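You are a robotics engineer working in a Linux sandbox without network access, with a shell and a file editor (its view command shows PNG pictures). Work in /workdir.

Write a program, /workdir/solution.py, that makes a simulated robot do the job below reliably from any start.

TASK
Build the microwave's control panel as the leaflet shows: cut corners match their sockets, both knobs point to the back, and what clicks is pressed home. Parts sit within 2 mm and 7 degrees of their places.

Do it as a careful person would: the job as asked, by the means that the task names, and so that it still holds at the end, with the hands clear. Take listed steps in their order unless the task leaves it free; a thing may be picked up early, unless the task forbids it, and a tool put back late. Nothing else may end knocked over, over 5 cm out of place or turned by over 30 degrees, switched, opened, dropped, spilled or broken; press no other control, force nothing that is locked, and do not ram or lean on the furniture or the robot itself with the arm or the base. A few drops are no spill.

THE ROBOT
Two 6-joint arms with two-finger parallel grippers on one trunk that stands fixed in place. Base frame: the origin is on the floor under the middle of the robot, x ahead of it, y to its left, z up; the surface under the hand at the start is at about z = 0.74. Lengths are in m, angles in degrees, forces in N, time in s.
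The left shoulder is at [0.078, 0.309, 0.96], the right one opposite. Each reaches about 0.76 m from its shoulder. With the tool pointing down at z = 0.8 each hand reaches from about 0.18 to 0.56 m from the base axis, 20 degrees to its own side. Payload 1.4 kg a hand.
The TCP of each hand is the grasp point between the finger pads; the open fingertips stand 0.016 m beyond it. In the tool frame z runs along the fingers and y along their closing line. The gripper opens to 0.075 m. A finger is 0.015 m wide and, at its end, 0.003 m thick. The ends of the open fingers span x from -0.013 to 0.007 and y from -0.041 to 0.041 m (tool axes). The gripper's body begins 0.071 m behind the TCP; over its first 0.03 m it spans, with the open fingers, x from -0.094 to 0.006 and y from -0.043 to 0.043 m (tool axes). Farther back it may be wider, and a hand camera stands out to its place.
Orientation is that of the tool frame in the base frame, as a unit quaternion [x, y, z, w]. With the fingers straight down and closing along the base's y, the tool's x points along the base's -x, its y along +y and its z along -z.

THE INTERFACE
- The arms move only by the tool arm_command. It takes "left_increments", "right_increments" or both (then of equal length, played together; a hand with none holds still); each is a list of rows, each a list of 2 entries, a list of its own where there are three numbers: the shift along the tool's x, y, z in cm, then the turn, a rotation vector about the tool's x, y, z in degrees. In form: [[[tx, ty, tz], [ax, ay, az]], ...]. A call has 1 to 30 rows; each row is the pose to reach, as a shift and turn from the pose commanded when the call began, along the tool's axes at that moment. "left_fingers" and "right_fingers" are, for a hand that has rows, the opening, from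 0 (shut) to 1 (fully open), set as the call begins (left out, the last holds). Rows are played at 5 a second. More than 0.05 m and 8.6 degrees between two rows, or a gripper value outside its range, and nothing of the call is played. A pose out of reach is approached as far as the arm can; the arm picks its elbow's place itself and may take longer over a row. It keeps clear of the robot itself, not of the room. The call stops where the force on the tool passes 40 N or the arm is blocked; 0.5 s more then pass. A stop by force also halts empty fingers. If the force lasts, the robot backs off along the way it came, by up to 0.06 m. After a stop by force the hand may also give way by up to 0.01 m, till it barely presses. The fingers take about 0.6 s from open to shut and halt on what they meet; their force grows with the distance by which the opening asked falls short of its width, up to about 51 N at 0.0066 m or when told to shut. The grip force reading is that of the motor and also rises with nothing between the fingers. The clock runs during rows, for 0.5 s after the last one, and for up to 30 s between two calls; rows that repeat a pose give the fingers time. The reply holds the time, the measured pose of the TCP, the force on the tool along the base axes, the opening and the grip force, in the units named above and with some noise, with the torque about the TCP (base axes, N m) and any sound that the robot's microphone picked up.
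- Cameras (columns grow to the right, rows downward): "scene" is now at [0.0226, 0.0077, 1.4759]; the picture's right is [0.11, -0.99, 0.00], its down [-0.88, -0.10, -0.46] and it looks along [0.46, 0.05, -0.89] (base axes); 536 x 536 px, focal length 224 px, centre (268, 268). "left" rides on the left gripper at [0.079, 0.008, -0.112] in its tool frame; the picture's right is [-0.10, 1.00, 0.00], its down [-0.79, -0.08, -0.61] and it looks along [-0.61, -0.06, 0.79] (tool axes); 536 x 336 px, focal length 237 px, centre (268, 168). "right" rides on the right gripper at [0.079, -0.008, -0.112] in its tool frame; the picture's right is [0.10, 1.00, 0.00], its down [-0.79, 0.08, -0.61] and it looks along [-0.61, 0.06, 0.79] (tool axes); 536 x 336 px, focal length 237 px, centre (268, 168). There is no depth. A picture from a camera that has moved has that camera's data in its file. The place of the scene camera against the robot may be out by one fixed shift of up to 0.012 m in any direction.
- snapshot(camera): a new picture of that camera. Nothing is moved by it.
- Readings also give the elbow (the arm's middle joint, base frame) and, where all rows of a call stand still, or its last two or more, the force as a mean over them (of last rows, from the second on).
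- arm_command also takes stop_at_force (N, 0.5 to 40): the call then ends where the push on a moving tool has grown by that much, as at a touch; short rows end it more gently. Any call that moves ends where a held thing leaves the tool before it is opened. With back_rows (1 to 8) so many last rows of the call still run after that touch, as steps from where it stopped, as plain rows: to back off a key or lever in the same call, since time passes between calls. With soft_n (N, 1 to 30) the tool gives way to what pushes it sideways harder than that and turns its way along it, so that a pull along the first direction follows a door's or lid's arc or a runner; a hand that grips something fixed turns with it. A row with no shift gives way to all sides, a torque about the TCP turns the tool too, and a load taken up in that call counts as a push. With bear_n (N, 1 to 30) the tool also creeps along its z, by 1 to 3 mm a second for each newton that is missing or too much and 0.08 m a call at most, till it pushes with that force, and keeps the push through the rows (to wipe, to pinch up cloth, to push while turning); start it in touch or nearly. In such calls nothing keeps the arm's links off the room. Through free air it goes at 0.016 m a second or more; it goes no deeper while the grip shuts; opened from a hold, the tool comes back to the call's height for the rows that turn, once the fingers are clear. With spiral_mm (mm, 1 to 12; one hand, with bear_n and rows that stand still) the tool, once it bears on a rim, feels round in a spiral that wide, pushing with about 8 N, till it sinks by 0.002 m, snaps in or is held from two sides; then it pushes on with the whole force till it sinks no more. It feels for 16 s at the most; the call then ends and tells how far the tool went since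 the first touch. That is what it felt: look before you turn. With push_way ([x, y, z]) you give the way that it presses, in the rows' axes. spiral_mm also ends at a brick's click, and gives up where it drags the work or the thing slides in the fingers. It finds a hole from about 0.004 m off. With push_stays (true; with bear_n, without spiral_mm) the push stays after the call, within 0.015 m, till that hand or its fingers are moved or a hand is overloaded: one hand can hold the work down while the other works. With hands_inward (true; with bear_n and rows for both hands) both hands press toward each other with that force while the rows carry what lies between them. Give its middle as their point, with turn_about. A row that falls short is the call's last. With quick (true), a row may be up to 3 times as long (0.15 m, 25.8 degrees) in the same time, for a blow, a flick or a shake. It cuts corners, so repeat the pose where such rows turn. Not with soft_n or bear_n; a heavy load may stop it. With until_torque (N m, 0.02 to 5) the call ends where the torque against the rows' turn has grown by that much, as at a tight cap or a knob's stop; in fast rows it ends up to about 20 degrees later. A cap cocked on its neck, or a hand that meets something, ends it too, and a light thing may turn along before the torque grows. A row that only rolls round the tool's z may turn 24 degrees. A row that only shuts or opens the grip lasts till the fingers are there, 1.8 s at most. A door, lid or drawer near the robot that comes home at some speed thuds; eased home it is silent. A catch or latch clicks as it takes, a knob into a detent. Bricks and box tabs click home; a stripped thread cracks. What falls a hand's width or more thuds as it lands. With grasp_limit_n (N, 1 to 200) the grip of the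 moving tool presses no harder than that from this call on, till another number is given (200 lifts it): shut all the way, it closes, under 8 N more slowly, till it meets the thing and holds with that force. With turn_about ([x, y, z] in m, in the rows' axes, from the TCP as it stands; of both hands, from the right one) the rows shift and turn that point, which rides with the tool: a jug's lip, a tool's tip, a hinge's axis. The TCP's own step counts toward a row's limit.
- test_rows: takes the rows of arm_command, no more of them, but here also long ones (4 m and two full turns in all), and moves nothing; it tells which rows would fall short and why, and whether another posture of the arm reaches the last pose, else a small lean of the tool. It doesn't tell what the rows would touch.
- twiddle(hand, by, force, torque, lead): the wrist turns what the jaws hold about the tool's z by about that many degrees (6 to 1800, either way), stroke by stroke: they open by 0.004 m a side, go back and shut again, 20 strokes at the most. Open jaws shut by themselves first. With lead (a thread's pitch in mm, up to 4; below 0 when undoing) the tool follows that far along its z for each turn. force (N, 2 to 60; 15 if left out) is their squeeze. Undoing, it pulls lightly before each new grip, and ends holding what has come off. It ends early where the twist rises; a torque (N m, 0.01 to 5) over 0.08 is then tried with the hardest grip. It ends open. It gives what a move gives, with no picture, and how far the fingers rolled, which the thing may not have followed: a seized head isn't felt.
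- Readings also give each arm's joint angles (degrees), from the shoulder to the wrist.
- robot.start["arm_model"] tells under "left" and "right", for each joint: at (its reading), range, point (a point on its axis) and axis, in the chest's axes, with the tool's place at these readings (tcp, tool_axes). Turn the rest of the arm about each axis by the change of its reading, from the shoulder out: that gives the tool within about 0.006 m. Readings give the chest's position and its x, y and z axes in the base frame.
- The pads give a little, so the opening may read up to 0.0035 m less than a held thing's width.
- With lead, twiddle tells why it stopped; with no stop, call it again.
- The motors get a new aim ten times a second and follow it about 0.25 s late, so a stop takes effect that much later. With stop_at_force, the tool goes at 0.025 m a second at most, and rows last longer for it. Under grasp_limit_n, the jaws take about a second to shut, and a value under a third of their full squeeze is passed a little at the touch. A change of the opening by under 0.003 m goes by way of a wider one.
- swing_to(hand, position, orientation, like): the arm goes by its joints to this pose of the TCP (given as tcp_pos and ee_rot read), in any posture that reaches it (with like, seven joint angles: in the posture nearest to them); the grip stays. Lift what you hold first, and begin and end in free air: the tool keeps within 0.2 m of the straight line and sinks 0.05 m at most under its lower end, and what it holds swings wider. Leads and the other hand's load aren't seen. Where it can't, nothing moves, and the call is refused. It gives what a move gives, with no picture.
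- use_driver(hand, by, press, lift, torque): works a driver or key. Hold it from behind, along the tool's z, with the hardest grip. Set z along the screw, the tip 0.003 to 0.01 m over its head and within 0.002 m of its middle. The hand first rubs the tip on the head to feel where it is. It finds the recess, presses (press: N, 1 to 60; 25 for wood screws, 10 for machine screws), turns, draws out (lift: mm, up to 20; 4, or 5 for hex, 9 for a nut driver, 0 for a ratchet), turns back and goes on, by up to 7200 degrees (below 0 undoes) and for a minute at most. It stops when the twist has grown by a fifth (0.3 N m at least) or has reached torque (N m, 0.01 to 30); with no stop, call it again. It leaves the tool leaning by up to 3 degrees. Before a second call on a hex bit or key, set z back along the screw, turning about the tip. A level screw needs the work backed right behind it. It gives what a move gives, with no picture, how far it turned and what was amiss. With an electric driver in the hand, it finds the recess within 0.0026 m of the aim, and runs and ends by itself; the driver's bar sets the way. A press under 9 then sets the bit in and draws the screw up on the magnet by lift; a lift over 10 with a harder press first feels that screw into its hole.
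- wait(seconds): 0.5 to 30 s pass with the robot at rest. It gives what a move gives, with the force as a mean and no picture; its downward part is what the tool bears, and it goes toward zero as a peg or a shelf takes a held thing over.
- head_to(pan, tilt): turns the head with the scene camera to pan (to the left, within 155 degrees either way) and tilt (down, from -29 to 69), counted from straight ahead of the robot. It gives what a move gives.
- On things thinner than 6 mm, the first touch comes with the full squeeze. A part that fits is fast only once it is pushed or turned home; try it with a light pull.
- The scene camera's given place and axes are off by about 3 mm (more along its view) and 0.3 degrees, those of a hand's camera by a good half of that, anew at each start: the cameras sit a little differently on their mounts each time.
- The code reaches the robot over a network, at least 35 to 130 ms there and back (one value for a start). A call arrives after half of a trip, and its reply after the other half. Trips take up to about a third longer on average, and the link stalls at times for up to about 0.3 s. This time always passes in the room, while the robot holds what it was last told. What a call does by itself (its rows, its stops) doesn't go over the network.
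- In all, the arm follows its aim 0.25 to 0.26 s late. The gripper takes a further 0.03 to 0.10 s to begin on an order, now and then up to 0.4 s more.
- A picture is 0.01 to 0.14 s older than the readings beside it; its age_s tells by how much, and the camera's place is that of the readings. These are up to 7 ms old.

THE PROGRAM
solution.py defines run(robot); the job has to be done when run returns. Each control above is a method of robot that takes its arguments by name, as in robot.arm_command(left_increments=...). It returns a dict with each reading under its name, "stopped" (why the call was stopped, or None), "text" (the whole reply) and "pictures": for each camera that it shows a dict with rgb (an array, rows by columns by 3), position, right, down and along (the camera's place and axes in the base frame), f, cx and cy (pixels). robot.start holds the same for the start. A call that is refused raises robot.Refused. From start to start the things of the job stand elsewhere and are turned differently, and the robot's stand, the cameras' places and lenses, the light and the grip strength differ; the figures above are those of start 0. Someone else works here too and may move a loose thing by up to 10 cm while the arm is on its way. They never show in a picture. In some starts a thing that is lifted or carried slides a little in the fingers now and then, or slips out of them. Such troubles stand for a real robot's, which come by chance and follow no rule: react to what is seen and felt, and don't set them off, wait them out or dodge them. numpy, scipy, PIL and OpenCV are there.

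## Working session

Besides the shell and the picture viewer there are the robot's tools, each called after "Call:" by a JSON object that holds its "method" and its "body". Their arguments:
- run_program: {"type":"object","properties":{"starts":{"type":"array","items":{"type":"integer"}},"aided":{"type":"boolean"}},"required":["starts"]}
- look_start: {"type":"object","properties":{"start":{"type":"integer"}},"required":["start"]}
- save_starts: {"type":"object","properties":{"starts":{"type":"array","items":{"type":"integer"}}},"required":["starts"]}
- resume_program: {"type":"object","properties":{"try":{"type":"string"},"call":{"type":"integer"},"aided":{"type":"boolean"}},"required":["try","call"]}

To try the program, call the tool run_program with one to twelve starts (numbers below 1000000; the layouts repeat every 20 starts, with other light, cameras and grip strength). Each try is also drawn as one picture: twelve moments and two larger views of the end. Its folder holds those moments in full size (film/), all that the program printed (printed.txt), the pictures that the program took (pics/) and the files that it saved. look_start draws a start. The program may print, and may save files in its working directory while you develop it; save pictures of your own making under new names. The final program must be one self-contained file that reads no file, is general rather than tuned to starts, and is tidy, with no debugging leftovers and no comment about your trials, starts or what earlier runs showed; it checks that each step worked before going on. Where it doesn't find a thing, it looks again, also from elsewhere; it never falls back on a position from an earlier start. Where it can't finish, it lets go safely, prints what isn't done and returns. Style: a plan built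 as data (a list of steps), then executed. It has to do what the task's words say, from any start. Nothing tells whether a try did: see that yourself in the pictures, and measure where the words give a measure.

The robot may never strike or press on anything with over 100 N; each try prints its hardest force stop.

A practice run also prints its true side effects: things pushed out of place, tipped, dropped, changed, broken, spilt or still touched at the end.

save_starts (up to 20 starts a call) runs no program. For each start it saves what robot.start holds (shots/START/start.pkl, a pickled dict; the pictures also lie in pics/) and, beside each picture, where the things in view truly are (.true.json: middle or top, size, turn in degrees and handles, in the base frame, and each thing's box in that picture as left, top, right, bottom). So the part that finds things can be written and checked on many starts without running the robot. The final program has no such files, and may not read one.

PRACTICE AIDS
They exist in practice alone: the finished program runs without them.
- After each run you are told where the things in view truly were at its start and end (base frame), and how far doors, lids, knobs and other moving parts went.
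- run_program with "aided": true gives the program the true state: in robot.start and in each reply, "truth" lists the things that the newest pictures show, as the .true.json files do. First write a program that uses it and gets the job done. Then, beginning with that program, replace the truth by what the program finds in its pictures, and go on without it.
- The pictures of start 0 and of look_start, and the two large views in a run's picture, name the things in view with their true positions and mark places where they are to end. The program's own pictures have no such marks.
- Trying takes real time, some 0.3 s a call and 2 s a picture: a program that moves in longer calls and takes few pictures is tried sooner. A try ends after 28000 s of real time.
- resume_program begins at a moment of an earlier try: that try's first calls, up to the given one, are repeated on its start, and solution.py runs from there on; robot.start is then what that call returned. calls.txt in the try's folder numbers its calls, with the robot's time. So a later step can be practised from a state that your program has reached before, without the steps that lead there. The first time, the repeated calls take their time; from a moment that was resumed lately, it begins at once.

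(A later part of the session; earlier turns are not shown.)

```bash
cd /workdir; cat src/f_arm.py src/i_routes.py dev/dbg.py
```

```text
# ---------------------------------------------------------------- the arms

TABLE_HEIGHT = 740.0
FULL_OPENING = 75.0
STIFFNESS = np.array([80.0, 80, 80, 10, 10, 10])
FRICTION = np.array([0.27, 0.9, 0.65, 0.4, 0.35, 0.36])
BACKLASH = np.array([0.13, 0.05, 0.0, 0.0, 0.08, 0.05])
JOINT_GRAIN = np.array([0.03, 0.06, 0.1, 0.12, 0.1, 0.25])
# An arm's errors: joint offsets, shift and tilt of its root, nudge of its camera, backlash.
ERROR_SIGMAS = np.r_[[3.0] * 6, 5, 5, 10, 0.2, 0.2, 0.3, 0.3, 0.8, 0.15, 0.15, 0.15, [0.05] * 6]


class Trouble(Exception):
    """Something went other than planned; the step is taken up again from what can be seen."""


class Stopped(Trouble):
    """The robot ended a move by itself."""


class Arm:
    """Moves one soft arm to world poses, allowing for its calibration errors and for the friction in its joints."""

    def __init__(self, robot, side, sounds):
        self.robot, self.side, self.sounds = robot, side, sounds
        start = robot.start
        first, second = 1000 * (start['chest position'] + np.array(start['arm_model'][side]['point'][:2]) @ start['chest axes'])
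        self.root = frame([first[0], first[1], second[2]])
        self.outward = np.sign(first[1])
        self.errors = np.zeros(len(ERROR_SIGMAS))
        self.friction, self.sag, self.way, self.load = FRICTION.copy(), np.zeros(6), np.zeros(6), np.zeros(6)
        self.sightings, self.held, self.in_hand, self.hand_doubt = [], None, None, None
        self.read(start)
        self.aim, self.adrift = self.q.copy(), False
        picture = start['pictures'][side]
        axes = Rotation.from_matrix(np.c_[picture['right'], picture['down'], picture['along']]).as_matrix()
        self.given_mount = inv(self.root @ forward(self.q)) @ frame(1000 * np.array(picture['position']), axes)

    def read(self, reply):
        tool = frame(1000 * np.array(reply[f'{self.side}_tcp_pos']), Rotation.from_quat(reply[f'{self.side}_ee_rot']).as_matrix())
        self.q = inverse(inv(self.root) @ tool)
        self.opening = 1000 * reply[f'{self.side}_opening']
        self.reply = reply
        self.sounds += re.findall('snap|pop', ' '.join(re.findall('heard:.*', reply['text'])))

    def footing(self, errors):
        tilt = np.concatenate([errors[..., 6:11], np.zeros_like(errors[..., :1])], -1)
        return raised(self.root, -TABLE_HEIGHT) @ nudge(tilt)

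    @staticmethod
    def true_joints(q, aim, errors):
        return q + errors[..., :6] - (BACKLASH + errors[..., 17:]) * np.tanh((aim - q) / 0.15)

    def camera_for(self, q, aim, errors):
        return self.footing(errors) @ forward(self.true_joints(q, aim, errors)) @ self.given_mount @ nudge(errors[..., 11:17])

    @property
    def joints(self):
        return self.true_joints(self.q, self.aim, self.errors)

    @property
    def mount(self):
        return self.given_mount @ nudge(self.errors[11:17])

    @property
    def pose(self):
        return self.pose_at(self.joints)

    def pose_at(self, joints):
        return self.footing(self.errors) @ forward(joints)

    def joints_at(self, T):
        return inverse(inv(self.footing(self.errors)) @ T)

    def leeway(self, T):
        """How far the joints stay from their limits at these poses."""
        joints = self.joints_at(T)
        read = joints - self.errors[:6]
        return np.minimum(np.minimum(read, joints) - JOINT_LOW, JOINT_HIGH - read).min(-1)

    def play(self, aims, opening=None, **options):
        """Sends joint aims as rows, with more between those that lie far apart, and notes what is heard meanwhile."""
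        if opening is not None:
            options[f'{self.side}_fingers'] = float(np.clip(opening / FULL_OPENING, 0, 1))
        aims = np.vstack([self.aim, aims])
        steps = gap(forward(aims[:-1]), forward(aims[1:]))
        counts = np.maximum(np.linalg.norm(steps[:, :3], axis=1) // 44, np.linalg.norm(steps[:, 3:], axis=1) // 7.5) + 1
        aims = between(aims, np.r_[0, np.cumsum(counts)], np.arange(1, counts.sum() + 1))
        for rows in np.array_split(aims, -(-len(aims) // 30)):
            reply = self.robot.arm_command(**{f'{self.side}_increments': as_rows(gap(forward(self.aim), forward(rows)))}, **options)
            self.read(reply)
            self.aim = rows[-1]
            trace_call(self, reply)  #D
            self.adrift |= bool(reply['stopped']) or 'out of reach' in reply['text']
            if reply['stopped']:
                self.aim, self.way, self.load = self.q.copy(), np.zeros(6), np.zeros(6)
                raise Stopped(f"the {self.side} arm was stopped: {reply['stopped']}")
            if any(float(length) > 0.0025 for length in re.findall(r'short by ([\d.]+) m', reply['text'])):
                raise Trouble(f'the {self.side} arm fell short')

    def realign(self):
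        """Makes sure, in free air, that the robot's commanded pose is the aim on record."""
        if self.adrift:
            self.aim, self.way, self.load = self.q.copy(), np.zeros(6), np.zeros(6)
            T = self.root @ forward(self.aim)
            self.read(self.robot.swing_to(hand=self.side, position=(T[:3, 3] / 1000).tolist(), like=list(self.reply[f'{self.side}_joint angles']),
                                          orientation=Rotation.from_matrix(T[:3, :3]).as_quat().tolist()))
            trace_call(self, self.reply)  #D
            note('NOTE realigned', self.aim - self.q)  #D
            self.adrift = False

    def relax(self):
        """Takes all push off the hand where it stands."""
        aim, self.way, self.load = self.q + self.sag, np.zeros(6), np.zeros(6)
        self.play(np.linspace(self.aim, aim, 4)[1:])

    @staticmethod
    def pushing(joints, force, at):
        """The joints are springs, so aiming them off by the torque that a force at the tool's point needs gives it without tilting the hand."""
        J = jacobian(joints)
        torque = J[:3].T @ force + np.radians(J[3:].T @ np.cross(forward(joints)[:3, :3] @ at, force))
        return np.degrees(np.degrees(torque) / 1000 / STIFFNESS)

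    def aims_along(self, path):
        """The aims for true joint angles: each joint is aimed past its goal by what friction holds back. Also tells which joints move."""
        before = self.joints
        aims, aim, turned_at = [], self.aim - self.load, before
        for joints in path:
            moving = np.abs(joints - turned_at) > JOINT_GRAIN
            self.way = np.where(moving, np.sign(joints - turned_at), self.way)
            turned_at = np.where(moving, joints, turned_at)
            bearing = 0 if self.held is None else self.pushing(joints, self.held.kind.weight * UP, self.in_hand[:3, 3])
            aim = np.where(turned_at != before, joints - self.errors[:6] + self.sag + bearing + self.way * self.friction, aim)
            aims.append(aim)
        return np.array(aims), turned_at != before

    def follow(self, path, opening=None, pace=1.0, learn=True):
        """Goes along true joint angles, easing in and out, and learns from where the joints come to rest."""
        path = np.vstack([self.joints, path])
        poses = forward(path)
        steps = gap(poses[:-1], poses[1:])
        effort = np.max([np.linalg.norm(steps[:, :3], axis=1) / 36, np.linalg.norm(steps[:, 3:], axis=1) / 5.5,
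                         np.abs(np.diff(path, axis=0)).max(1) / 9], axis=0) / pace
        marks = np.r_[0, np.cumsum(effort + 1e-9)]
        count = 1
        while (strides := np.minimum(1, np.minimum(0.4 * np.arange(1, count + 1), 0.06 * 2.5 ** np.arange(count)[::-1]))).sum() < marks[-1]:
            count += 1
        aims, moved = self.aims_along(between(path, marks, np.cumsum(strides) / strides.sum() * marks[-1]))
        before = (self.q, self.aim, self.sag, self.friction, path[0])  #D
        self.load = np.zeros(6)
        self.play(aims, opening)
        trace_move(self, before, aims, path, moved, learn)  #D
        if learn:
            miss = np.where(moved, path[-1] - self.joints, 0).clip(-0.6, 0.6)
            self.friction = (self.friction + 0.06 * self.way * miss).clip(0.4 * FRICTION, 2 * FRICTION)
            self.sag = (self.sag + 0.3 * miss).clip(-3, 3)

    def work(self, strokes, at):
        """Goes through strokes of (rows, tool pose, force), pushing with that world force at the tool's point `at`."""
        keys = [np.r_[self.joints, self.load]] + [np.r_[self.joints_at(T), self.pushing(self.joints_at(T), force, at)] for _, T, force in strokes]
        marks = np.cumsum([0] + [rows for rows, _, _ in strokes])
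        path, loads = np.hsplit(between(np.array(keys), marks, np.arange(1, marks[-1] + 1)), 2)
        aims, self.load = self.aims_along(path)[0] + loads, loads[-1]
        self.play(aims)

    def glide(self, T, opening=None, pace=0.6, learn=True):
        """Goes straight to a pose."""
        if self.leeway(T) < -4:
            raise Trouble(f'the {self.side} arm does not reach there')
        way = gap(self.pose, T)
        count = int(np.linalg.norm(way) / 10) + 1
        path = self.joints_at(self.pose @ nudge(np.outer(np.arange(1, count + 1) / count, way)))
        self.follow(path, opening, pace, learn)

    def settle(self, T, sideways, upward):
        for _ in range(5):
            miss = self.pose[:3, 3] - T[:3, 3]
            note('  settle', miss)  #D
            if np.hypot(*miss[:2]) < sideways and abs(miss[2]) < upward:
                break
            self.glide(T, pace=0.2)

    def grip(self, opening, **options):
        self.play([self.aim] * 4, opening, **options)

    def allows(self, path):
        """Whether the robot would go along these joint angles without meeting itself."""
        steps = gap(forward(self.aim), forward(path - self.errors[:6]))
        try:
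            text = self.robot.test_rows(**{f'{self.side}_increments': as_rows(steps)})['text']
        except self.robot.Refused:
            return False
        DBG['calls'] += 1  #D
        if 'short' in text: note('  test', text)  #D
        return 'short' not in text


def between(points, marks, times):
    return np.stack([np.interp(times, marks, column) for column in points.T], -1)


def as_rows(steps):
    """Rows for the robot; a turn that passes 180 degrees is carried on, not folded back."""
    for before, step in zip(steps, steps[1:]):
        if np.linalg.norm(step[3:] - before[3:]) > 200:
            step[3:] -= 360 * unit(step[3:])
    return [[(step[:3] / 10).tolist(), step[3:].tolist()] for step in steps]


def calibrate(arms, board, board_sigmas, rounds):
    """Fits both arms' errors and the board's place to the sightings of the board. Returns the place and the covariance."""
    count = len(ERROR_SIGMAS)
    x = np.concatenate([arm.errors for arm in arms] + [np.zeros(3)])
    prior = knowledge(*ERROR_SIGMAS, *ERROR_SIGMAS, *board_sigmas)
    for _ in range(rounds):
        normal, slope = prior.copy(), -prior @ x
        for i, arm in enumerate(arms):
            if not arm.sightings:
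                continue
            q, aim, camera, whitener = (np.array(column) for column in zip(*arm.sightings))
            columns = np.r_[i * count + np.arange(count), 2 * count + np.arange(3)]
            trials = (x[columns] + np.vstack([np.zeros(len(columns)), 1e-3 * np.eye(len(columns))]))[:, None]
            place = board @ frame(trials[..., -3:] * [1, 1, 0], yaw=trials[..., -1])
            miss = (whitener @ gap(place @ camera, arm.camera_for(q, aim, trials[..., :count]))[..., None])[..., 0]
            size = np.linalg.norm(miss[0], axis=1, keepdims=True)
            miss /= np.sqrt(1 + (size / max(4, 2 * np.median(size))) ** 2)
            J = (miss[1:] - miss[0]).reshape(len(columns), -1) / 1e-3
            normal[np.ix_(columns, columns)] += J @ J.T
            slope[columns] -= J @ miss[0].ravel()
        x = x + np.linalg.solve(normal, slope)
    for i, arm in enumerate(arms):
        arm.errors = x[i * count:(i + 1) * count]
    return board @ frame([x[-3], x[-2], 0], yaw=x[-1]), np.linalg.inv(normal)


# ---------------------------------------------------------------- choosing grips and places to change grip

PITCHES = (-20, -6, 8, 16, 23, 30, 37, 43, 48, 53)
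SPOTS = lattice(np.arange(250, 680, 40), np.arange(-440, 441, 40), [0])
HOP = 1.0


def grasp(grip, pitch):
    """The tool pose, in the part's frame, with the pads about the grip's point and the fingertips at their height."""
    R = pointing(grip.heading, pitch)
    pad = PAD @ R.T
    lowest = pad[:, 2].min()
    middle = pad[pad[:, 2] < lowest + 6].mean(0)
    return frame([grip.x - middle[0], -middle[1], grip.tip - lowest], R)


def strain(arm, T, opening, terrain):
    """What it costs to have the hand at these poses; infinite where it is out of reach or would touch something."""
    cost = np.full(len(T), np.inf)
    index = np.flatnonzero(arm.leeway(T) > 3)
    T = T[index]
    leeway = np.minimum(arm.leeway(T), arm.leeway(raised(T, 30)) + 3)
    body = terrain.clearance(T, HAND_POINTS)
    pitch = np.degrees(np.arcsin(-T[:, 2, 0]))
    cramped = np.maximum(0, 230 - apart(T @ frame(-WRIST_TO_TCP), arm.root)) / 100
    clear = (leeway > 3) & (body > 3) & (terrain.clearance(T, finger_points(opening)) > 0)
    cost[index[clear]] = (((pitch - 19) / 42) ** 2 + np.maximum(0, 1 - leeway / 18) + np.maximum(0, 1 - body / 20) + cramped)[clear]
    return cost


@dataclass(eq=False)
class Hold:
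    """A way to hold a part: the arm, the tool's pose in the part's frame, the grip and the cost of going on from there."""
    arm: Arm
    tool: np.ndarray
    grip: Grip
    onward: float = np.inf


class Ground:
    """The table as it is for one part: what else stands there, and the spots where the part could be set down."""

    def __init__(self, bench, kind, others):
        self.kind = kind
        self.table, self.sockets, self.room = (Terrain(bench.board, others, margin) for margin in (3.0, 0.5, 16.0))

    def free_spots(self):
        spots = frame(SPOTS[:, None], yaw=np.arange(0, self.kind.period, 30)).reshape(-1, 4, 4)
        feet = apply(spots, foot_points(self.kind))
        return spots[((self.room.under(feet) == 0) & (feet[..., 0] > 215) & (feet[..., 0] < 710) & (np.abs(feet[..., 1]) < 520)).all(1)]

    def staging(self, hold, spots):
        return strain(hold.arm, spots @ hold.tool, min(hold.grip.width + 0.9 * hold.grip.room, FULL_OPENING), self.table)

    def hidden(self, pose, camera):
        """Whether something stands between the camera and the part."""
        line = np.linspace(apply(pose, [0, 0, 0.7 * min(self.kind.size[2], 22)]), camera[:3, 3], 40)
        return (line[:, 2] < self.sockets.under(line)).any()

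    def rests(self, hold, origin, spots=None, onward=0.0):
        """The best spots to set the held part down: cost, pose and that it is no seat."""
        spots = self.free_spots() if spots is None else spots
        costs = self.staging(hold, spots) + onward + apart(spots, origin) / 1000
        return [(costs[i], spots[i], False) for i in np.argsort(costs)[:12] if np.isfinite(costs[i])]


class Routes(Ground):
    """The cheapest ways to bring a part to one of its seats, setting it down on the table to change grip where that helps."""

    def __init__(self, bench, kind, others, seats):
        super().__init__(bench, kind, others)
        self.seats, self.spots, self.from_spot = seats, None, None
        self.holds = [Hold(arm, grasp(grip, pitch), grip) for arm in bench.arms for grip in kind.grips for pitch in PITCHES]
        for hold in self.holds:
            hold.onward = self.seating(hold).min()

    def seating(self, hold):
        tools = self.seats @ hold.tool
        room, price = (11, 3.0) if self.kind in KEYS else (7, 0.0 if self.kind is FUSE else 1.4)
        tight = self.table.clearance(tools, finger_points(hold.grip.width + room)) < 0
        return 1.5 * strain(hold.arm, tools, hold.grip.width + 2.5, self.sockets) + price * tight + (0 if hold.grip.seats else np.inf)

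    def widen(self):
        """Adds the ways that lead over the table. Tells whether that is news."""
        if self.spots is not None:
            return False
        self.spots = self.free_spots()
        costs = np.array([self.staging(hold, self.spots) for hold in self.holds])
        onward = np.array([hold.onward for hold in self.holds])
        for _ in range(4):
            self.from_spot = (costs + onward[:, None]).min(0) + HOP * (3 if self.kind is FUSE else 1)
            onward = np.minimum(onward, (costs + self.from_spot).min(1, initial=np.inf))
        for hold, cost in zip(self.holds, onward):
            hold.onward = cost
        return True

    def picks(self, pose):
        """Ways to take the part up, the best first: cost, hold and opening. Fingers set askew turn the part as they shut."""
        found = []
        skews = np.array([0.0] if self.kind in (FUSE, FASCIA) or self.kind.round else [0, -10, 10, -20, 20, -32, 32])
        for hold in self.holds:
            for room, price in ((1, 0), (0.7, 0.3), (0.45, 0.8)) if np.isfinite(hold.onward) else ():
                openings = np.minimum(hold.grip.width + room * hold.grip.room + 0.3 * np.abs(skews), FULL_OPENING)
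                for skew, opening in zip(skews, openings):
                    tool = frame(yaw=skew) @ hold.tool
                    if hold.arm.leeway(pose @ tool) > 3:
                        cost = strain(hold.arm, (pose @ tool)[None], opening, self.table)[0] + price + (abs(skew) / 9) ** 1.3
                        cost += 0.7 * self.hidden(pose, pose @ tool @ hold.arm.given_mount)
                        found.append((cost + hold.onward, Hold(hold.arm, tool, hold.grip), opening))
        found = sorted((entry for entry in found if np.isfinite(entry[0])), key=lambda entry: entry[0])
        return self.picks(pose) if (not found or found[0][0] > HOP + 0.3) and self.widen() else found

    def puts(self, hold, origin):
        """Where to take the held part, the best first: cost, pose and whether that is a seat."""
        found = [(cost, pose, True) for cost, pose in zip(self.seating(hold), self.seats) if np.isfinite(cost)]
        if not found or min(entry[0] for entry in found) > HOP + 0.6:
            self.widen()
            found += self.rests(hold, origin, self.spots, self.from_spot)
        return sorted(found, key=lambda entry: entry[0])


import pickle, time, os
np.set_printoptions(precision=2, suppress=True, linewidth=220)
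DBG = dict(calls=0, views=0, truth={}, t0=time.time(), last=[])
def fmt(a):
    if isinstance(a, (float, np.floating)): return f'{a:.2f}'
    if isinstance(a, (list, tuple)): return '[' + ' '.join(fmt(x) for x in a) + ']'
    if isinstance(a, np.ndarray): return '[' + ' '.join(f'{x:.2f}' for x in a.ravel()) + ']'
    return str(a)
def note(*a):
    with open('log.txt', 'a') as f: f.write(f"c{DBG['calls']} v{DBG['views']} " + ' '.join(fmt(x) for x in a) + '\n')
def gist(reply):
    return [l for l in reply['text'].split('\n') if l and not l.startswith(('left_', 'right_', 'chest', 'head')) and 'joints allow' not in l and 'stops so far' not in l]
def trace_call(arm, reply):
    DBG['calls'] += 1
    if DBG['calls'] > DBG.get('budget', 1300): raise RuntimeError('budget')
    odd = gist(reply)[1:]
    if odd: note('TEXT', odd)
def trace_truth(r):
    DBG['calls'] += 1
    DBG['last'] = r.get('truth') or []
    if 'heard' in r['text']: note('SNAPSHOT TEXT', [l for l in r['text'].split('\n') if 'heard' in l])
    for t in DBG['last']: DBG['truth'][(t['name'], tuple(np.round(t['centre'][:2], 2)))] = t
def trace_view(bench, arm, view):
    DBG['views'] += 1
    ok, png = cv2.imencode('.png', view.rgb.astype('u1'))
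    pickle.dump(dict(png=png, f=view.focus, pose=view.pose, side=arm.side, mount=arm.mount, opening=arm.opening, board=bench.board, truth=DBG['last'], anchored=view.anchored,
                     held=None if arm.held is None else (arm.held.kind.name, arm.in_hand), things=[(t.kind.name, bench.place_of(t), t.fitted) for t in bench.things]), open(f"v{DBG['views']:03d}.pkl", 'wb'))
def report(bench):
    for t in bench.things: note('THING', t.kind.name, t.pose[:3, 3], yaw_of(t.pose), t.score, t.distance)
    pickle.dump(list(DBG['truth'].values()), open('truth.pk', 'wb'))
    print(len(bench.things), 'things; missing', [k.name for k in KINDS if sum(t.kind is k for t in bench.things) < 1 + (k is SWITCH)], 'cpu', round(time.process_time()), 'real', round(time.time() - DBG['t0']))
def state_of(bench):
    arms = [{k: v for k, v in a.__dict__.items() if k not in ('robot', 'reply', 'held', 'sounds')} for a in bench.arms]
    return dict(arms=arms, board=bench.board, board_sigmas=bench.board_sigmas, covariance=bench.covariance, things=[(t.kind.name, t.pose, t.score, t.distance, t.fitted) for t in bench.things],
                held=[None if a.held is None else bench.things.index(a.held) for a in bench.arms], calls=DBG['calls'], views=DBG['views'], extra=getattr(bench, 'extra', None))
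def checkpoint(bench):
    pickle.dump(state_of(bench), open(f"ck{DBG['calls']:04d}.pk", 'wb')); note('CHECKPOINT')
def restore(bench, path):
    s = pickle.load(open(path, 'rb')); K = {k.name: k for k in KINDS}
    bench.board, bench.board_sigmas, bench.covariance = s['board'], s['board_sigmas'], s['covariance']
    bench.things = [Thing(K[n], *rest) for n, *rest in s['things']]
    for a, d, h in zip(bench.arms, s['arms'], s['held']): a.__dict__.update(d); a.held = None if h is None else bench.things[h]
    DBG['calls'], DBG['views'] = s['calls'], s['views']
    return s

def resumed(robot, path):
    bench = object.__new__(Bench); bench.robot = robot; bench.rng = np.random.default_rng(0); bench.sounds = []; bench.missed = {}
    bench.arms = [object.__new__(Arm) for _ in range(2)]
    for a in bench.arms: a.robot = robot; a.reply = robot.start; a.load = np.zeros(6); a.sounds = bench.sounds
    restore(bench, '/workdir/runs/' + path)
    for a in bench.arms: a.read(robot.start)
    return bench
def trace_move(arm, before, aims, path, moved, learn):
    with open('moves.pk', 'ab') as f: pickle.dump(dict(side=arm.side, before=before, aims=aims, goal=path[-1], q=arm.q, joints=arm.joints, way=arm.way, moved=moved, learn=learn, call=DBG['calls'], held=arm.held is not None), f)
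def truth_at(goal, r=14):
    return [(t['name'][-6:], np.array(t['centre']) * 1000, np.array(t['foot_top_z']) * 1000, t['yaw'], t['tilt']) for t in DBG['last'] if apart(frame(np.array(t['centre']) * 1000), goal) < r]
HOOK = None
```

```bash
cd /workdir; cat src/a_geometry.py src/b_shapes.py src/h_planning.py; cat dev/sm.py dev/lg.sh; cat dev/ed.py
```

```text
"""Builds the microwave's control panel with two arms and their hand cameras.

Lengths are in mm and angles in degrees. The world frame is the base frame, lowered to the table top.
A pose is a 4 x 4 matrix. A part's frame has its origin under the part's middle; on the finished panel
its x runs from left to right and its y points to the back.
"""
import re
from dataclasses import dataclass

import cv2
import numpy as np
from scipy.spatial.transform import Rotation

# ---------------------------------------------------------------- geometry

UP = np.array([0.0, 0.0, 1.0])


def rot(vector):
    return Rotation.from_rotvec(np.reshape(vector, (-1, 3)), degrees=True).as_matrix().reshape(np.shape(vector) + (3,))


def turn(axis, angle):
    """Rotations about the x, y or z axis (0, 1, 2); the angle may be an array."""
    angle = np.radians(angle)
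    R = np.zeros(np.shape(angle) + (3, 3))
    i, j = (axis + 1) % 3, (axis + 2) % 3
    R[..., axis, axis] = 1
    R[..., i, i] = R[..., j, j] = np.cos(angle)
    R[..., j, i] = np.sin(angle)
    R[..., i, j] = -R[..., j, i]
    return R


def frame(p=(0, 0, 0), R=None, yaw=0.0):
    R = turn(2, yaw) if R is None else R
    T = np.zeros(np.broadcast_shapes(np.shape(p)[:-1], R.shape[:-2]) + (4, 4))
    T[..., :3, :3], T[..., :3, 3], T[..., 3, 3] = R, p, 1
    return T


def inv(T):
    R = np.swapaxes(T[..., :3, :3], -1, -2)
    return frame(-(R @ T[..., :3, 3:])[..., 0], R)


def apply(T, X):
    X = np.asarray(X, float)
    return X @ np.swapaxes(T[..., :3, :3], -1, -2) + (T[..., None, :3, 3] if X.ndim > 1 else T[..., :3, 3])


def nudge(d):
    """The pose for a shift and a rotation vector."""
    d = np.asarray(d, float)
    return frame(d[..., :3], rot(d[..., 3:]))


def gap(A, B):
    """The shift and rotation vector from pose A to pose B, along A's axes."""
    D = inv(A) @ B
    vector = Rotation.from_matrix(D[..., :3, :3].reshape(-1, 3, 3)).as_rotvec(degrees=True)
    return np.concatenate([D[..., :3, 3], vector.reshape(D.shape[:-2] + (3,))], -1)


def carry_over(T):
    """The matrix that turns a small nudge of the frame T into the same motion as a nudge of its parent frame."""
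    R = T[:3, :3]
    return np.block([[R, np.radians(np.cross(T[:3, 3], R.T).T)], [np.zeros((3, 3)), R]])


def raised(T, height):
    return frame(np.multiply.outer(height, UP)) @ T


def yaw_of(T):
    return np.degrees(np.arctan2(T[..., 1, 0], T[..., 0, 0]))


def tilt_of(T):
    return np.degrees(np.arccos(np.clip(T[..., 2, 2], -1, 1)))


def level(T, z=0.0):
    return frame([T[0, 3], T[1, 3], z], yaw=yaw_of(T))


def apart(A, B):
    return np.linalg.norm(A[..., :2, 3] - B[..., :2, 3], axis=-1)


def wrap(angle, period=360.0):
    return (angle + period / 2) % period - period / 2


def unit(v):
    return v / np.maximum(np.linalg.norm(v, axis=-1, keepdims=True), 1e-9)


def pointing(heading, pitch):
    """Tool axes with the fingers down, the camera looking along the heading and the fingers lifted toward it by the pitch."""
    return turn(2, heading) @ turn(1, 180 - np.asarray(pitch, float))


# ---------------------------------------------------------------- shapes

PAINT = dict(table=(105, 122, 148), board=(35, 125, 55), cream=(205, 195, 175), steel=(140, 138, 130),
             black=(50, 50, 52), white=(215, 212, 205), red=(205, 40, 40), green=(35, 140, 50), pane=(65, 95, 65),
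             orange=(205, 120, 35), brown=(115, 70, 45), wood=(160, 110, 70), blue=(45, 95, 175),
             zinc=(150, 143, 115), brass=(150, 125, 50), fascia=(185, 185, 185))
PAINTS = list(PAINT)
RGB = np.array(list(PAINT.values()), float)


def rect(width, depth, cut=0.0, at=(0, 0)):
    x, y = width / 2, depth / 2
    corner = [(x, y - cut), (x - cut, y)] if cut else [(x, y)]
    return np.array([(-x, -y), (x, -y), *corner, (-x, y)]) + at


def span(x0, x1, y0, y1):
    return rect(abs(x1 - x0), abs(y1 - y0), at=((x0 + x1) / 2, (y0 + y1) / 2))


def disc(diameter, at=(0, 0), corners=16):
    angle = np.arange(corners) * 2 * np.pi / corners
    return diameter / 2 * np.c_[np.cos(angle), np.sin(angle)] + at


def grown(outline, by):
    after = unit(np.roll(outline, -1, 0) - outline)[:, ::-1] * [1, -1]
    before = np.roll(after, 1, 0)
    return outline + by * (before + after) / (1 + (before * after).sum(1))[:, None]


def prism(outline, z0, z1, paint, top=None, T=np.eye(4)):
    """A convex solid: its lower corners, its upper corners and its paint."""
    top = outline if top is None else top
    return apply(T, np.c_[outline, np.full(len(top), z0)]), apply(T, np.c_[top, np.full(len(top), z1)]), paint


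def decal(outline, z, paint):
    return prism(outline, z - 0.2, z + 0.05, paint)


def ring(inner, outer, z0, z1, paint):
    return [prism(np.array([outer[i - 1], outer[i], inner[i], inner[i - 1]]), z0, z1, paint) for i in range(len(inner))]


class Shape:
    """Convex solids, with their faces for casting rays and points along their edges for fitting."""

    def __init__(self, solids, step=1.5):
        normals, offsets, paints, self.first, points = [], [], [], [], []
        for low, high, paint in solids:
            n = len(low)
            sides = unit(np.cross(np.roll(low, -1, 0) - low, high - low))
            top = unit(np.cross(high, np.roll(high, -1, 0)).sum(0))
            self.first.append(len(normals))
            normals += [*sides, top, -top]
            offsets += [*(sides * low).sum(1), top @ high[0], -top @ low[0]]
            paints += [PAINTS.index(paint)] * (n + 2)
            for i in range(n if step else 0):
                j = (i + 1) % n
                for a, b, other, rounded in ((low[i], low[j], -top, 0), (high[i], high[j], top, 0), (low[j], high[j], sides[j], n > 12)):
                    count = int(np.linalg.norm(b - a) / step + 0.61)
                    points += [np.r_[a + (b - a) * (k + 0.5) / count, unit(b - a), sides[i], other, rounded] for k in range(count)]
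        self.solids, self.normals, self.offsets, self.paints = solids, np.array(normals), np.array(offsets), np.array(paints)
        self.points, self.tangents, self.face_a, self.face_b, rounded = np.hsplit(np.reshape(points, (-1, 13)), [3, 6, 9, 12])
        self.rounded = rounded[:, 0] > 0
        self.corners = np.vstack([np.vstack(solid[:2]) for solid in solids])

    def cast(self, T, rays):
        """Depth and face at which a camera's rays meet the shape, posed at T before it (inf and -1 for a miss)."""
        slope = (self.normals @ T[:3, :3].T).astype('f4') @ rays.T.astype('f4')
        slope[slope == 0] = 1e-9
        meet = (self.offsets - self.normals @ inv(T)[:3, 3]).astype('f4')[:, None] / slope
        enter = np.where(slope < 0, meet, np.float32(-1e9))
        near = np.maximum.reduceat(enter, self.first)
        far = np.minimum.reduceat(np.where(slope > 0, meet, np.float32(1e9)), self.first)
        depth = np.where((near < far) & (near > 0), near, np.inf).min(0)
        return depth, np.where(np.isfinite(depth), (enter == depth).argmax(0), -1)


# ---------------------------------------------------------------- planning moves

CELL, GRID_CORNER, GRID_SIZE = 1.0, np.array([0.0, -800.0]), (900, 1600)
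TRUNK = Shape([prism(span(-200, 150, -420, 420), 0, 170, 'black')], 0)


class Terrain:
    """The height of what stands on the table, each thing widened by a margin."""

    def __init__(self, board, placed, margin=4.0):
        self.heights = np.zeros(GRID_SIZE, 'f4')
        solids = [apply(T, np.vstack(solid[:2])) for shape, T in [(TRUNK, np.eye(4)), *placed] + ([] if board is None else
                  [(BOARD, board), (CLIPS, board), (BOLT_TABS, board)]) for solid in shape.solids]
        for corners in sorted(solids, key=lambda corners: corners[:, 2].max()):
            outline = (corners[:, None, :2] + disc(2 * margin, corners=8)).reshape(-1, 2)
            cells = np.round((outline - GRID_CORNER)[:, ::-1] / CELL * 8).astype('i4')
            cv2.fillConvexPoly(self.heights, cv2.convexHull(cells), float(corners[:, 2].max()), shift=3)

    def under(self, points):
        cells = np.round((points[..., :2] - GRID_CORNER) / CELL).astype(int).clip(0, np.array(GRID_SIZE) - 1)
        return self.heights[cells[..., 0], cells[..., 1]]

    def clearance(self, T, points):
        """How far the points of a body at these poses stay above the things, or above the bare table."""
        world = apply(T, points)
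        return (world[..., 2] - self.under(world)).min(-1)


def lattice(*axes):
    return np.stack(np.meshgrid(*axes), -1).reshape(-1, 3).astype(float)


HAND_POINTS = np.vstack([lattice([74, 86, 98], [-20, 0, 20], [-106, -134]), lattice([10, 30, 50], [-8, 8], [-108]),
                         lattice([-100, -70, -40, -15, 8], [-46, -23, 0, 23, 46], [-64]), lattice([-75, -12], [-30, 30], [-150, -220])])
FINGER_POINTS = np.array([(x, y, z) for z, back, front, thick in ((16, -7, 5, 3.3), (8, -12, 5.5, 4.3), (0, -17, 6, 5.3), (-14, -26, 7, 7),
                          (-26, -41, 7, 12), (-38, -56, 7, 17), (-52, -73, 7, 22))
                          for x in (back, (back + front) / 2, front) for y in (0, thick)], float)
PAD = np.array([(x, 0, z) for z in range(16, 0, -1) for x in np.linspace(-7 - 0.62 * (16 - z), 4.6, 12)])


def finger_points(opening):
    half = FINGER_POINTS + [0, opening / 2, 0]
    return np.vstack([half, half * [1, -1, 1]])


def hand_points(opening):
    return np.vstack([HAND_POINTS, finger_points(opening)])


def foot_points(kind):
    width, depth = kind.size[:2]
    return lattice(np.linspace(-width / 2, width / 2, int(width / 11) + 2), np.linspace(-depth / 2, depth / 2, int(depth / 11) + 2), [0])


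def travel(arm, goal, terrain, opening=None, headroom=26.0):
    """Goes to a pose by the joints, raised wherever the hand or its load would come near something."""
    if arm.leeway(goal) < -4:
        raise Trouble(f'the {arm.side} arm does not reach there')
    ends = np.array([arm.joints, arm.joints_at(goal)])
    count = int(np.abs(ends[1] - ends[0]).max() / 1.0) + 2
    path = np.linspace(*ends, count)
    points = hand_points(arm.opening) if opening is None else np.vstack([hand_points(arm.opening), hand_points(opening)])
    if arm.held is not None:
        points = np.vstack([points, apply(arm.in_hand, foot_points(arm.held.kind))])
    points = (points[:, None] + [(0, 0, 0), (7, 7, 0), (-7, -7, 0), (7, -7, 0), (-7, 7, 0)]).reshape(-1, 3)
    poses = arm.pose_at(path)
    along = np.r_[0, np.cumsum(np.linalg.norm(np.diff(apply(poses, points[::20]), axis=0), axis=2).max(1))]
    wanted = np.minimum(headroom, 13 + 0.5 * np.minimum(along, along[-1] - along))
    lift = np.zeros(count)
    for _ in range(3):
        lift += np.maximum(0, wanted - terrain.clearance(arm.pose_at(lifted(path, lift)), points))
        lift = (lift - 0.4 * np.maximum(0, np.abs(along - along[:, None]) - 25)).max(1).clip(0, 160)
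    path = np.vstack([lifted(path, lift), ends[1]])
    if not arm.allows(path[np.linspace(0, count, 9).astype(int)[1:]]):
        raise Trouble(f'the {arm.side} arm has no clear way there')
    arm.follow(path, opening)


def lifted(joints, height):
    """The joint angles with the hand raised by about that height from the shoulder, keeping its direction."""
    reach = UPPER_ARM * np.sin(np.radians(joints[:, 1])) + FOREARM * np.sin(np.radians(joints[:, 1] + joints[:, 2] - FOREARM_BEND))
    angle = np.degrees(height / np.maximum(reach, 150))
    joints = joints + np.outer(angle, [0, -1, 0, 1, 0, 0])
    joints[:, 3] = np.minimum(joints[:, 3], JOINT_HIGH[3] - 5)
    return joints


"""sm.py RUN.. : one line per pick"""
import sys,re
for run in sys.argv[1:]:
    print('==',run); out=''
    for l in open(f'/workdir/runs/{run}/log.txt'):
        m=re.match(r'c(\d+) v(\d+) +(\S+) ?(.*)',l)
        if not m: continue
        c,v,k,r=m.groups(); n=[float(x) for x in re.findall(r'-?\d+\.?\d*',r)]
        if k=='PICK':
            if out: print(out)
            out=f"c{c} v{v} {r.split(' [')[0][:10]} {'L' if ' left ' in r else 'R'}{n[3]:.1f}"
        elif k=='PUT': out+=' PUT'
        elif k=='SEAT': out+=f' SEAT(v{v} p{n[1]:.0f} h{n[2]:.0f})'
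        elif k=='way': out+=' w'
        elif k=='gauge': out+=f' g{n[0]:.1f}'
        elif k=='TEXT': out+=' <'+r.strip('[]').replace('heard: ','')[:34]+'>'
        elif k=='TROUBLE': out+=f' !c{c}v{v} {r[4:50]}!'
        elif k=='POKE': out+=' POKE'
        elif k=='NOTE': out+=' '+r[:60]
        elif k=='AFTER': out+=' A('+' '.join(f'{x:.1f}' for x in n[:7])+')'
        elif k=='CRASH': out+=' CRASH'
    print(out)
#!/bin/bash
# lg.sh RUN [extra exclusion]
grep -v "settle\|anchor \|in hand\|saw\|track\|CHECK\|recognise\|gone\| fuse 0\.${2:+\|$2}" /workdir/runs/$1/log.txt | sed 's/\.00\b//g; s/\([0-9]\.[0-9]\)[0-9]\b/\1/g' | cut -c1-190
def sub(path, old, new, count=1):
    path='/workdir/src/'+path
    s=open(path).read()
    assert old in s, (path, old[:70])
    open(path,'w').write(s.replace(old,new,count))
def swap(path, start, end, new):
    path='/workdir/src/'+path
    s=open(path).read(); a=s.index(start); b=s.index(end,a+1) if end else len(s)
    open(path,'w').write(s[:a]+new+s[b:])
```

```bash
cd /workdir; grep -h -A3 "NOTE lay\|NOTE centre\|NOTE width\|POKE fuse\|AFTER fuse" runs/029_start*/log.txt | grep "NOTE lay\|NOTE centre\|NOTE width\|POKE fuse\|AFTER fuse\|heard" | cut -c1-230 | head -90
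```

```text
c164 v49 NOTE lay 0.58 -1.51 -1.36 -0.17
c168 v50   AFTER fuse 1 [-0.18 -2.08 5.31 -0.29 -0.00 -0.06] 0.84 0.77 [[e fuse [507.00 -2.00 770.00] [766.00 773.00] -90.00 3]]
c169 v50 NOTE centre
c175 v51 NOTE width 31.20
c178 v51 POKE fuse left pitch 23.00 heading -30.00
c188 v53   AFTER fuse 1 [-0.08 -0.69 0.16 0.59 -0.00 -0.18] 0.85 0.85 [[e fuse [505.00 -2.00 765.00] [761.00 769.00] -89.00 78]]
c161 v50 NOTE lay 0.99 -0.99 -1.13 0.58
c163 v51 NOTE lay 0.87 -0.93 -1.06 0.47
c165 v52 NOTE lay 0.86 -0.89 -1.07 0.48
c167 v53 NOTE lay 0.82 -0.89 -1.10 0.43
c171 v54   AFTER fuse 1 [-0.22 -1.46 5.49 0.00 -0.00 -0.08] 0.85 0.68 []
c172 v54 NOTE centre
c182 v55 NOTE width 30.90
c185 v55 POKE fuse left pitch 23.00 heading -30.00
c194 v57   AFTER fuse 1 [-0.12 -1.00 0.23 -0.48 -0.00 -0.25] 0.87 0.87 []
c165 v50 NOTE lay 0.60 -0.82 -1.27 0.22
c169 v51   AFTER fuse 1 [-0.20 -1.74 5.36 0.73 -0.00 0.08] 0.79 0.62 []
c170 v51 NOTE centre
c178 v52 NOTE width 30.50
c181 v52 POKE fuse left pitch 23.00 heading -30.00
c194 v54   AFTER fuse 1 [-0.12 -1.44 0.09 -0.48 -0.00 -0.47] 0.85 0.85 []
c195 v54 NOTE centre
c201 v55 NOTE width 30.90
c204 v56   AFTER fuse 1 [-0.06 -0.99 0.23 -0.23 -0.00 0.01] 0.77 0.77 []
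c157 v48 NOTE lay 1.64 -2.55 -0.64 -0.14
c159 v49 NOTE lay 1.81 -2.77 -0.81 -0.11
c161 v50 NOTE lay 1.73 -2.68 -0.76 -0.13
c163 v51 NOTE lay 1.81 -2.75 -0.90 -0.08
c171 v54 NOTE lay 0.08 0.02 -2.14 0.14
c175 v55   AFTER fuse 1 [-0.40 -3.95 0.89 -1.18 -0.00 -0.08] 0.84 0.78 [[e fuse [509.00 98.00 766.00] [761.00 772.00] -87.00 38]]
c176 v55 NOTE centre
c185 v56 NOTE width 30.70
c188 v56 POKE fuse left pitch 16.00 heading -30.00
c199 v58   AFTER fuse 1 [-0.08 -0.12 0.10 -0.12 -0.00 -0.29] 0.86 0.86 [[e fuse [505.00 98.00 765.00] [760.00 769.00] -90.00 35]]
c345 v96   AFTER fuse 1 [0.26 -0.92 -0.06 -0.78 0.00 0.11] 0.85 0.85 [[e fuse [505.00 98.00 765.00] [760.00 769.00] -90.00 33]]
c346 v96 POKE fuse left pitch 23.00 heading 0.00
c159 v49 NOTE lay 0.05 0.07 -0.57 0.13
c163 v50   AFTER fuse 1 [-0.03 -0.75 4.76 0.55 -0.00 -0.08] 0.85 0.70 [[e fuse [506.00 48.00 769.00] [766.00 773.00] -90.00 1]]
c164 v50 NOTE centre
c171 v51 NOTE width 31.00
c174 v51 POKE fuse left pitch 16.00 heading -30.00
c184 v53   AFTER fuse 1 [-0.24 -2.89 0.45 -0.75 -0.00 -0.51] 0.82 0.82 [[e fuse [507.00 48.00 766.00] [761.00 770.00] -90.00 4]]
c185 v53 NOTE centre
c192 v54 NOTE width 31.10
c195 v55   AFTER fuse 1 [0.49 -0.22 3.49 0.34 0.00 0.13] 0.82 0.76 [[e fuse [505.00 48.00 766.00] [762.00 770.00] -90.00 3]]
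c157 v48 NOTE lay 3.27 -2.51 -0.74 2.48
c165 v50 NOTE lay 3.55 -3.08 -1.82 2.55
c178 v53 NOTE lay 2.77 -1.95 -0.83 2.18
c180 v54 NOTE lay 2.84 -2.05 -0.89 2.21
c182 v55 NOTE lay 2.87 -2.07 -0.92 2.24
c184 v56 NOTE lay 0.53 1.58 -1.28 1.26
c188 v57   AFTER fuse 1 [-0.05 -1.34 0.20 -1.07 -0.00 -0.06] 0.70 0.69 []
c189 v57 NOTE centre
c199 v58 NOTE width 30.50
c202 v58 POKE fuse left pitch 30.00 heading -30.00
c213 v60   AFTER fuse 1 [-0.24 -3.36 0.49 -2.33 -0.01 -0.60] 0.86 0.85 [[e fuse [507.00 -52.00 766.00] [761.00 770.00] -90.00 5]]
c214 v60 NOTE centre
c224 v61 NOTE width 0.00
c227 v62   AFTER fuse 1 [-0.28 2.13 1.09 -0.52 -0.00 -0.09] 0.71 0.68 []
c228 v62 NOTE centre
c236 v63 NOTE width 0.00
c239 v64   AFTER fuse 1 [0.19 1.77 3.92 -2.02 -0.00 -0.19] 0.70 0.67 []
c240 v64 NOTE centre
c249 v65 NOTE width 31.10
c158 v48 NOTE lay 0.62 0.72 -0.22 0.29
c162 v49   AFTER fuse 1 [0.19 -1.18 5.33 0.40 0.00 -0.12] 0.85 0.73 [[e fuse [554.00 48.00 770.00] [766.00 773.00] 90.00 6]]
c163 v49 NOTE centre
c169 v50 NOTE width 30.70
c172 v50 POKE fuse left pitch 23.00 heading -30.00
c181 v52   AFTER fuse 1 [0.18 0.79 0.44 1.77 -0.00 -0.67] 0.85 0.84 [[e fuse [555.00 48.00 765.00] [761.00 769.00] 90.00 11]]
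c159 v48 NOTE lay 0.84 1.54 1.57 -0.29
c161 v49 NOTE lay 0.14 0.68 0.96 -0.45
c165 v50   AFTER fuse 1 [0.16 0.79 5.06 0.29 0.00 -0.07] 0.86 0.61 [[e fuse [506.00 98.00 770.00] [767.00 773.00] 90.00 0]]
c166 v50 NOTE centre
c176 v51 NOTE width 30.90
c179 v51 POKE fuse left pitch 16.00 heading -30.00
c192 v53   AFTER fuse 1 [0.07 0.57 0.11 0.17 0.00 -0.43] 0.84 0.84 [[e fuse [505.00 98.00 765.00] [761.00 769.00] 90.00 19]]
```

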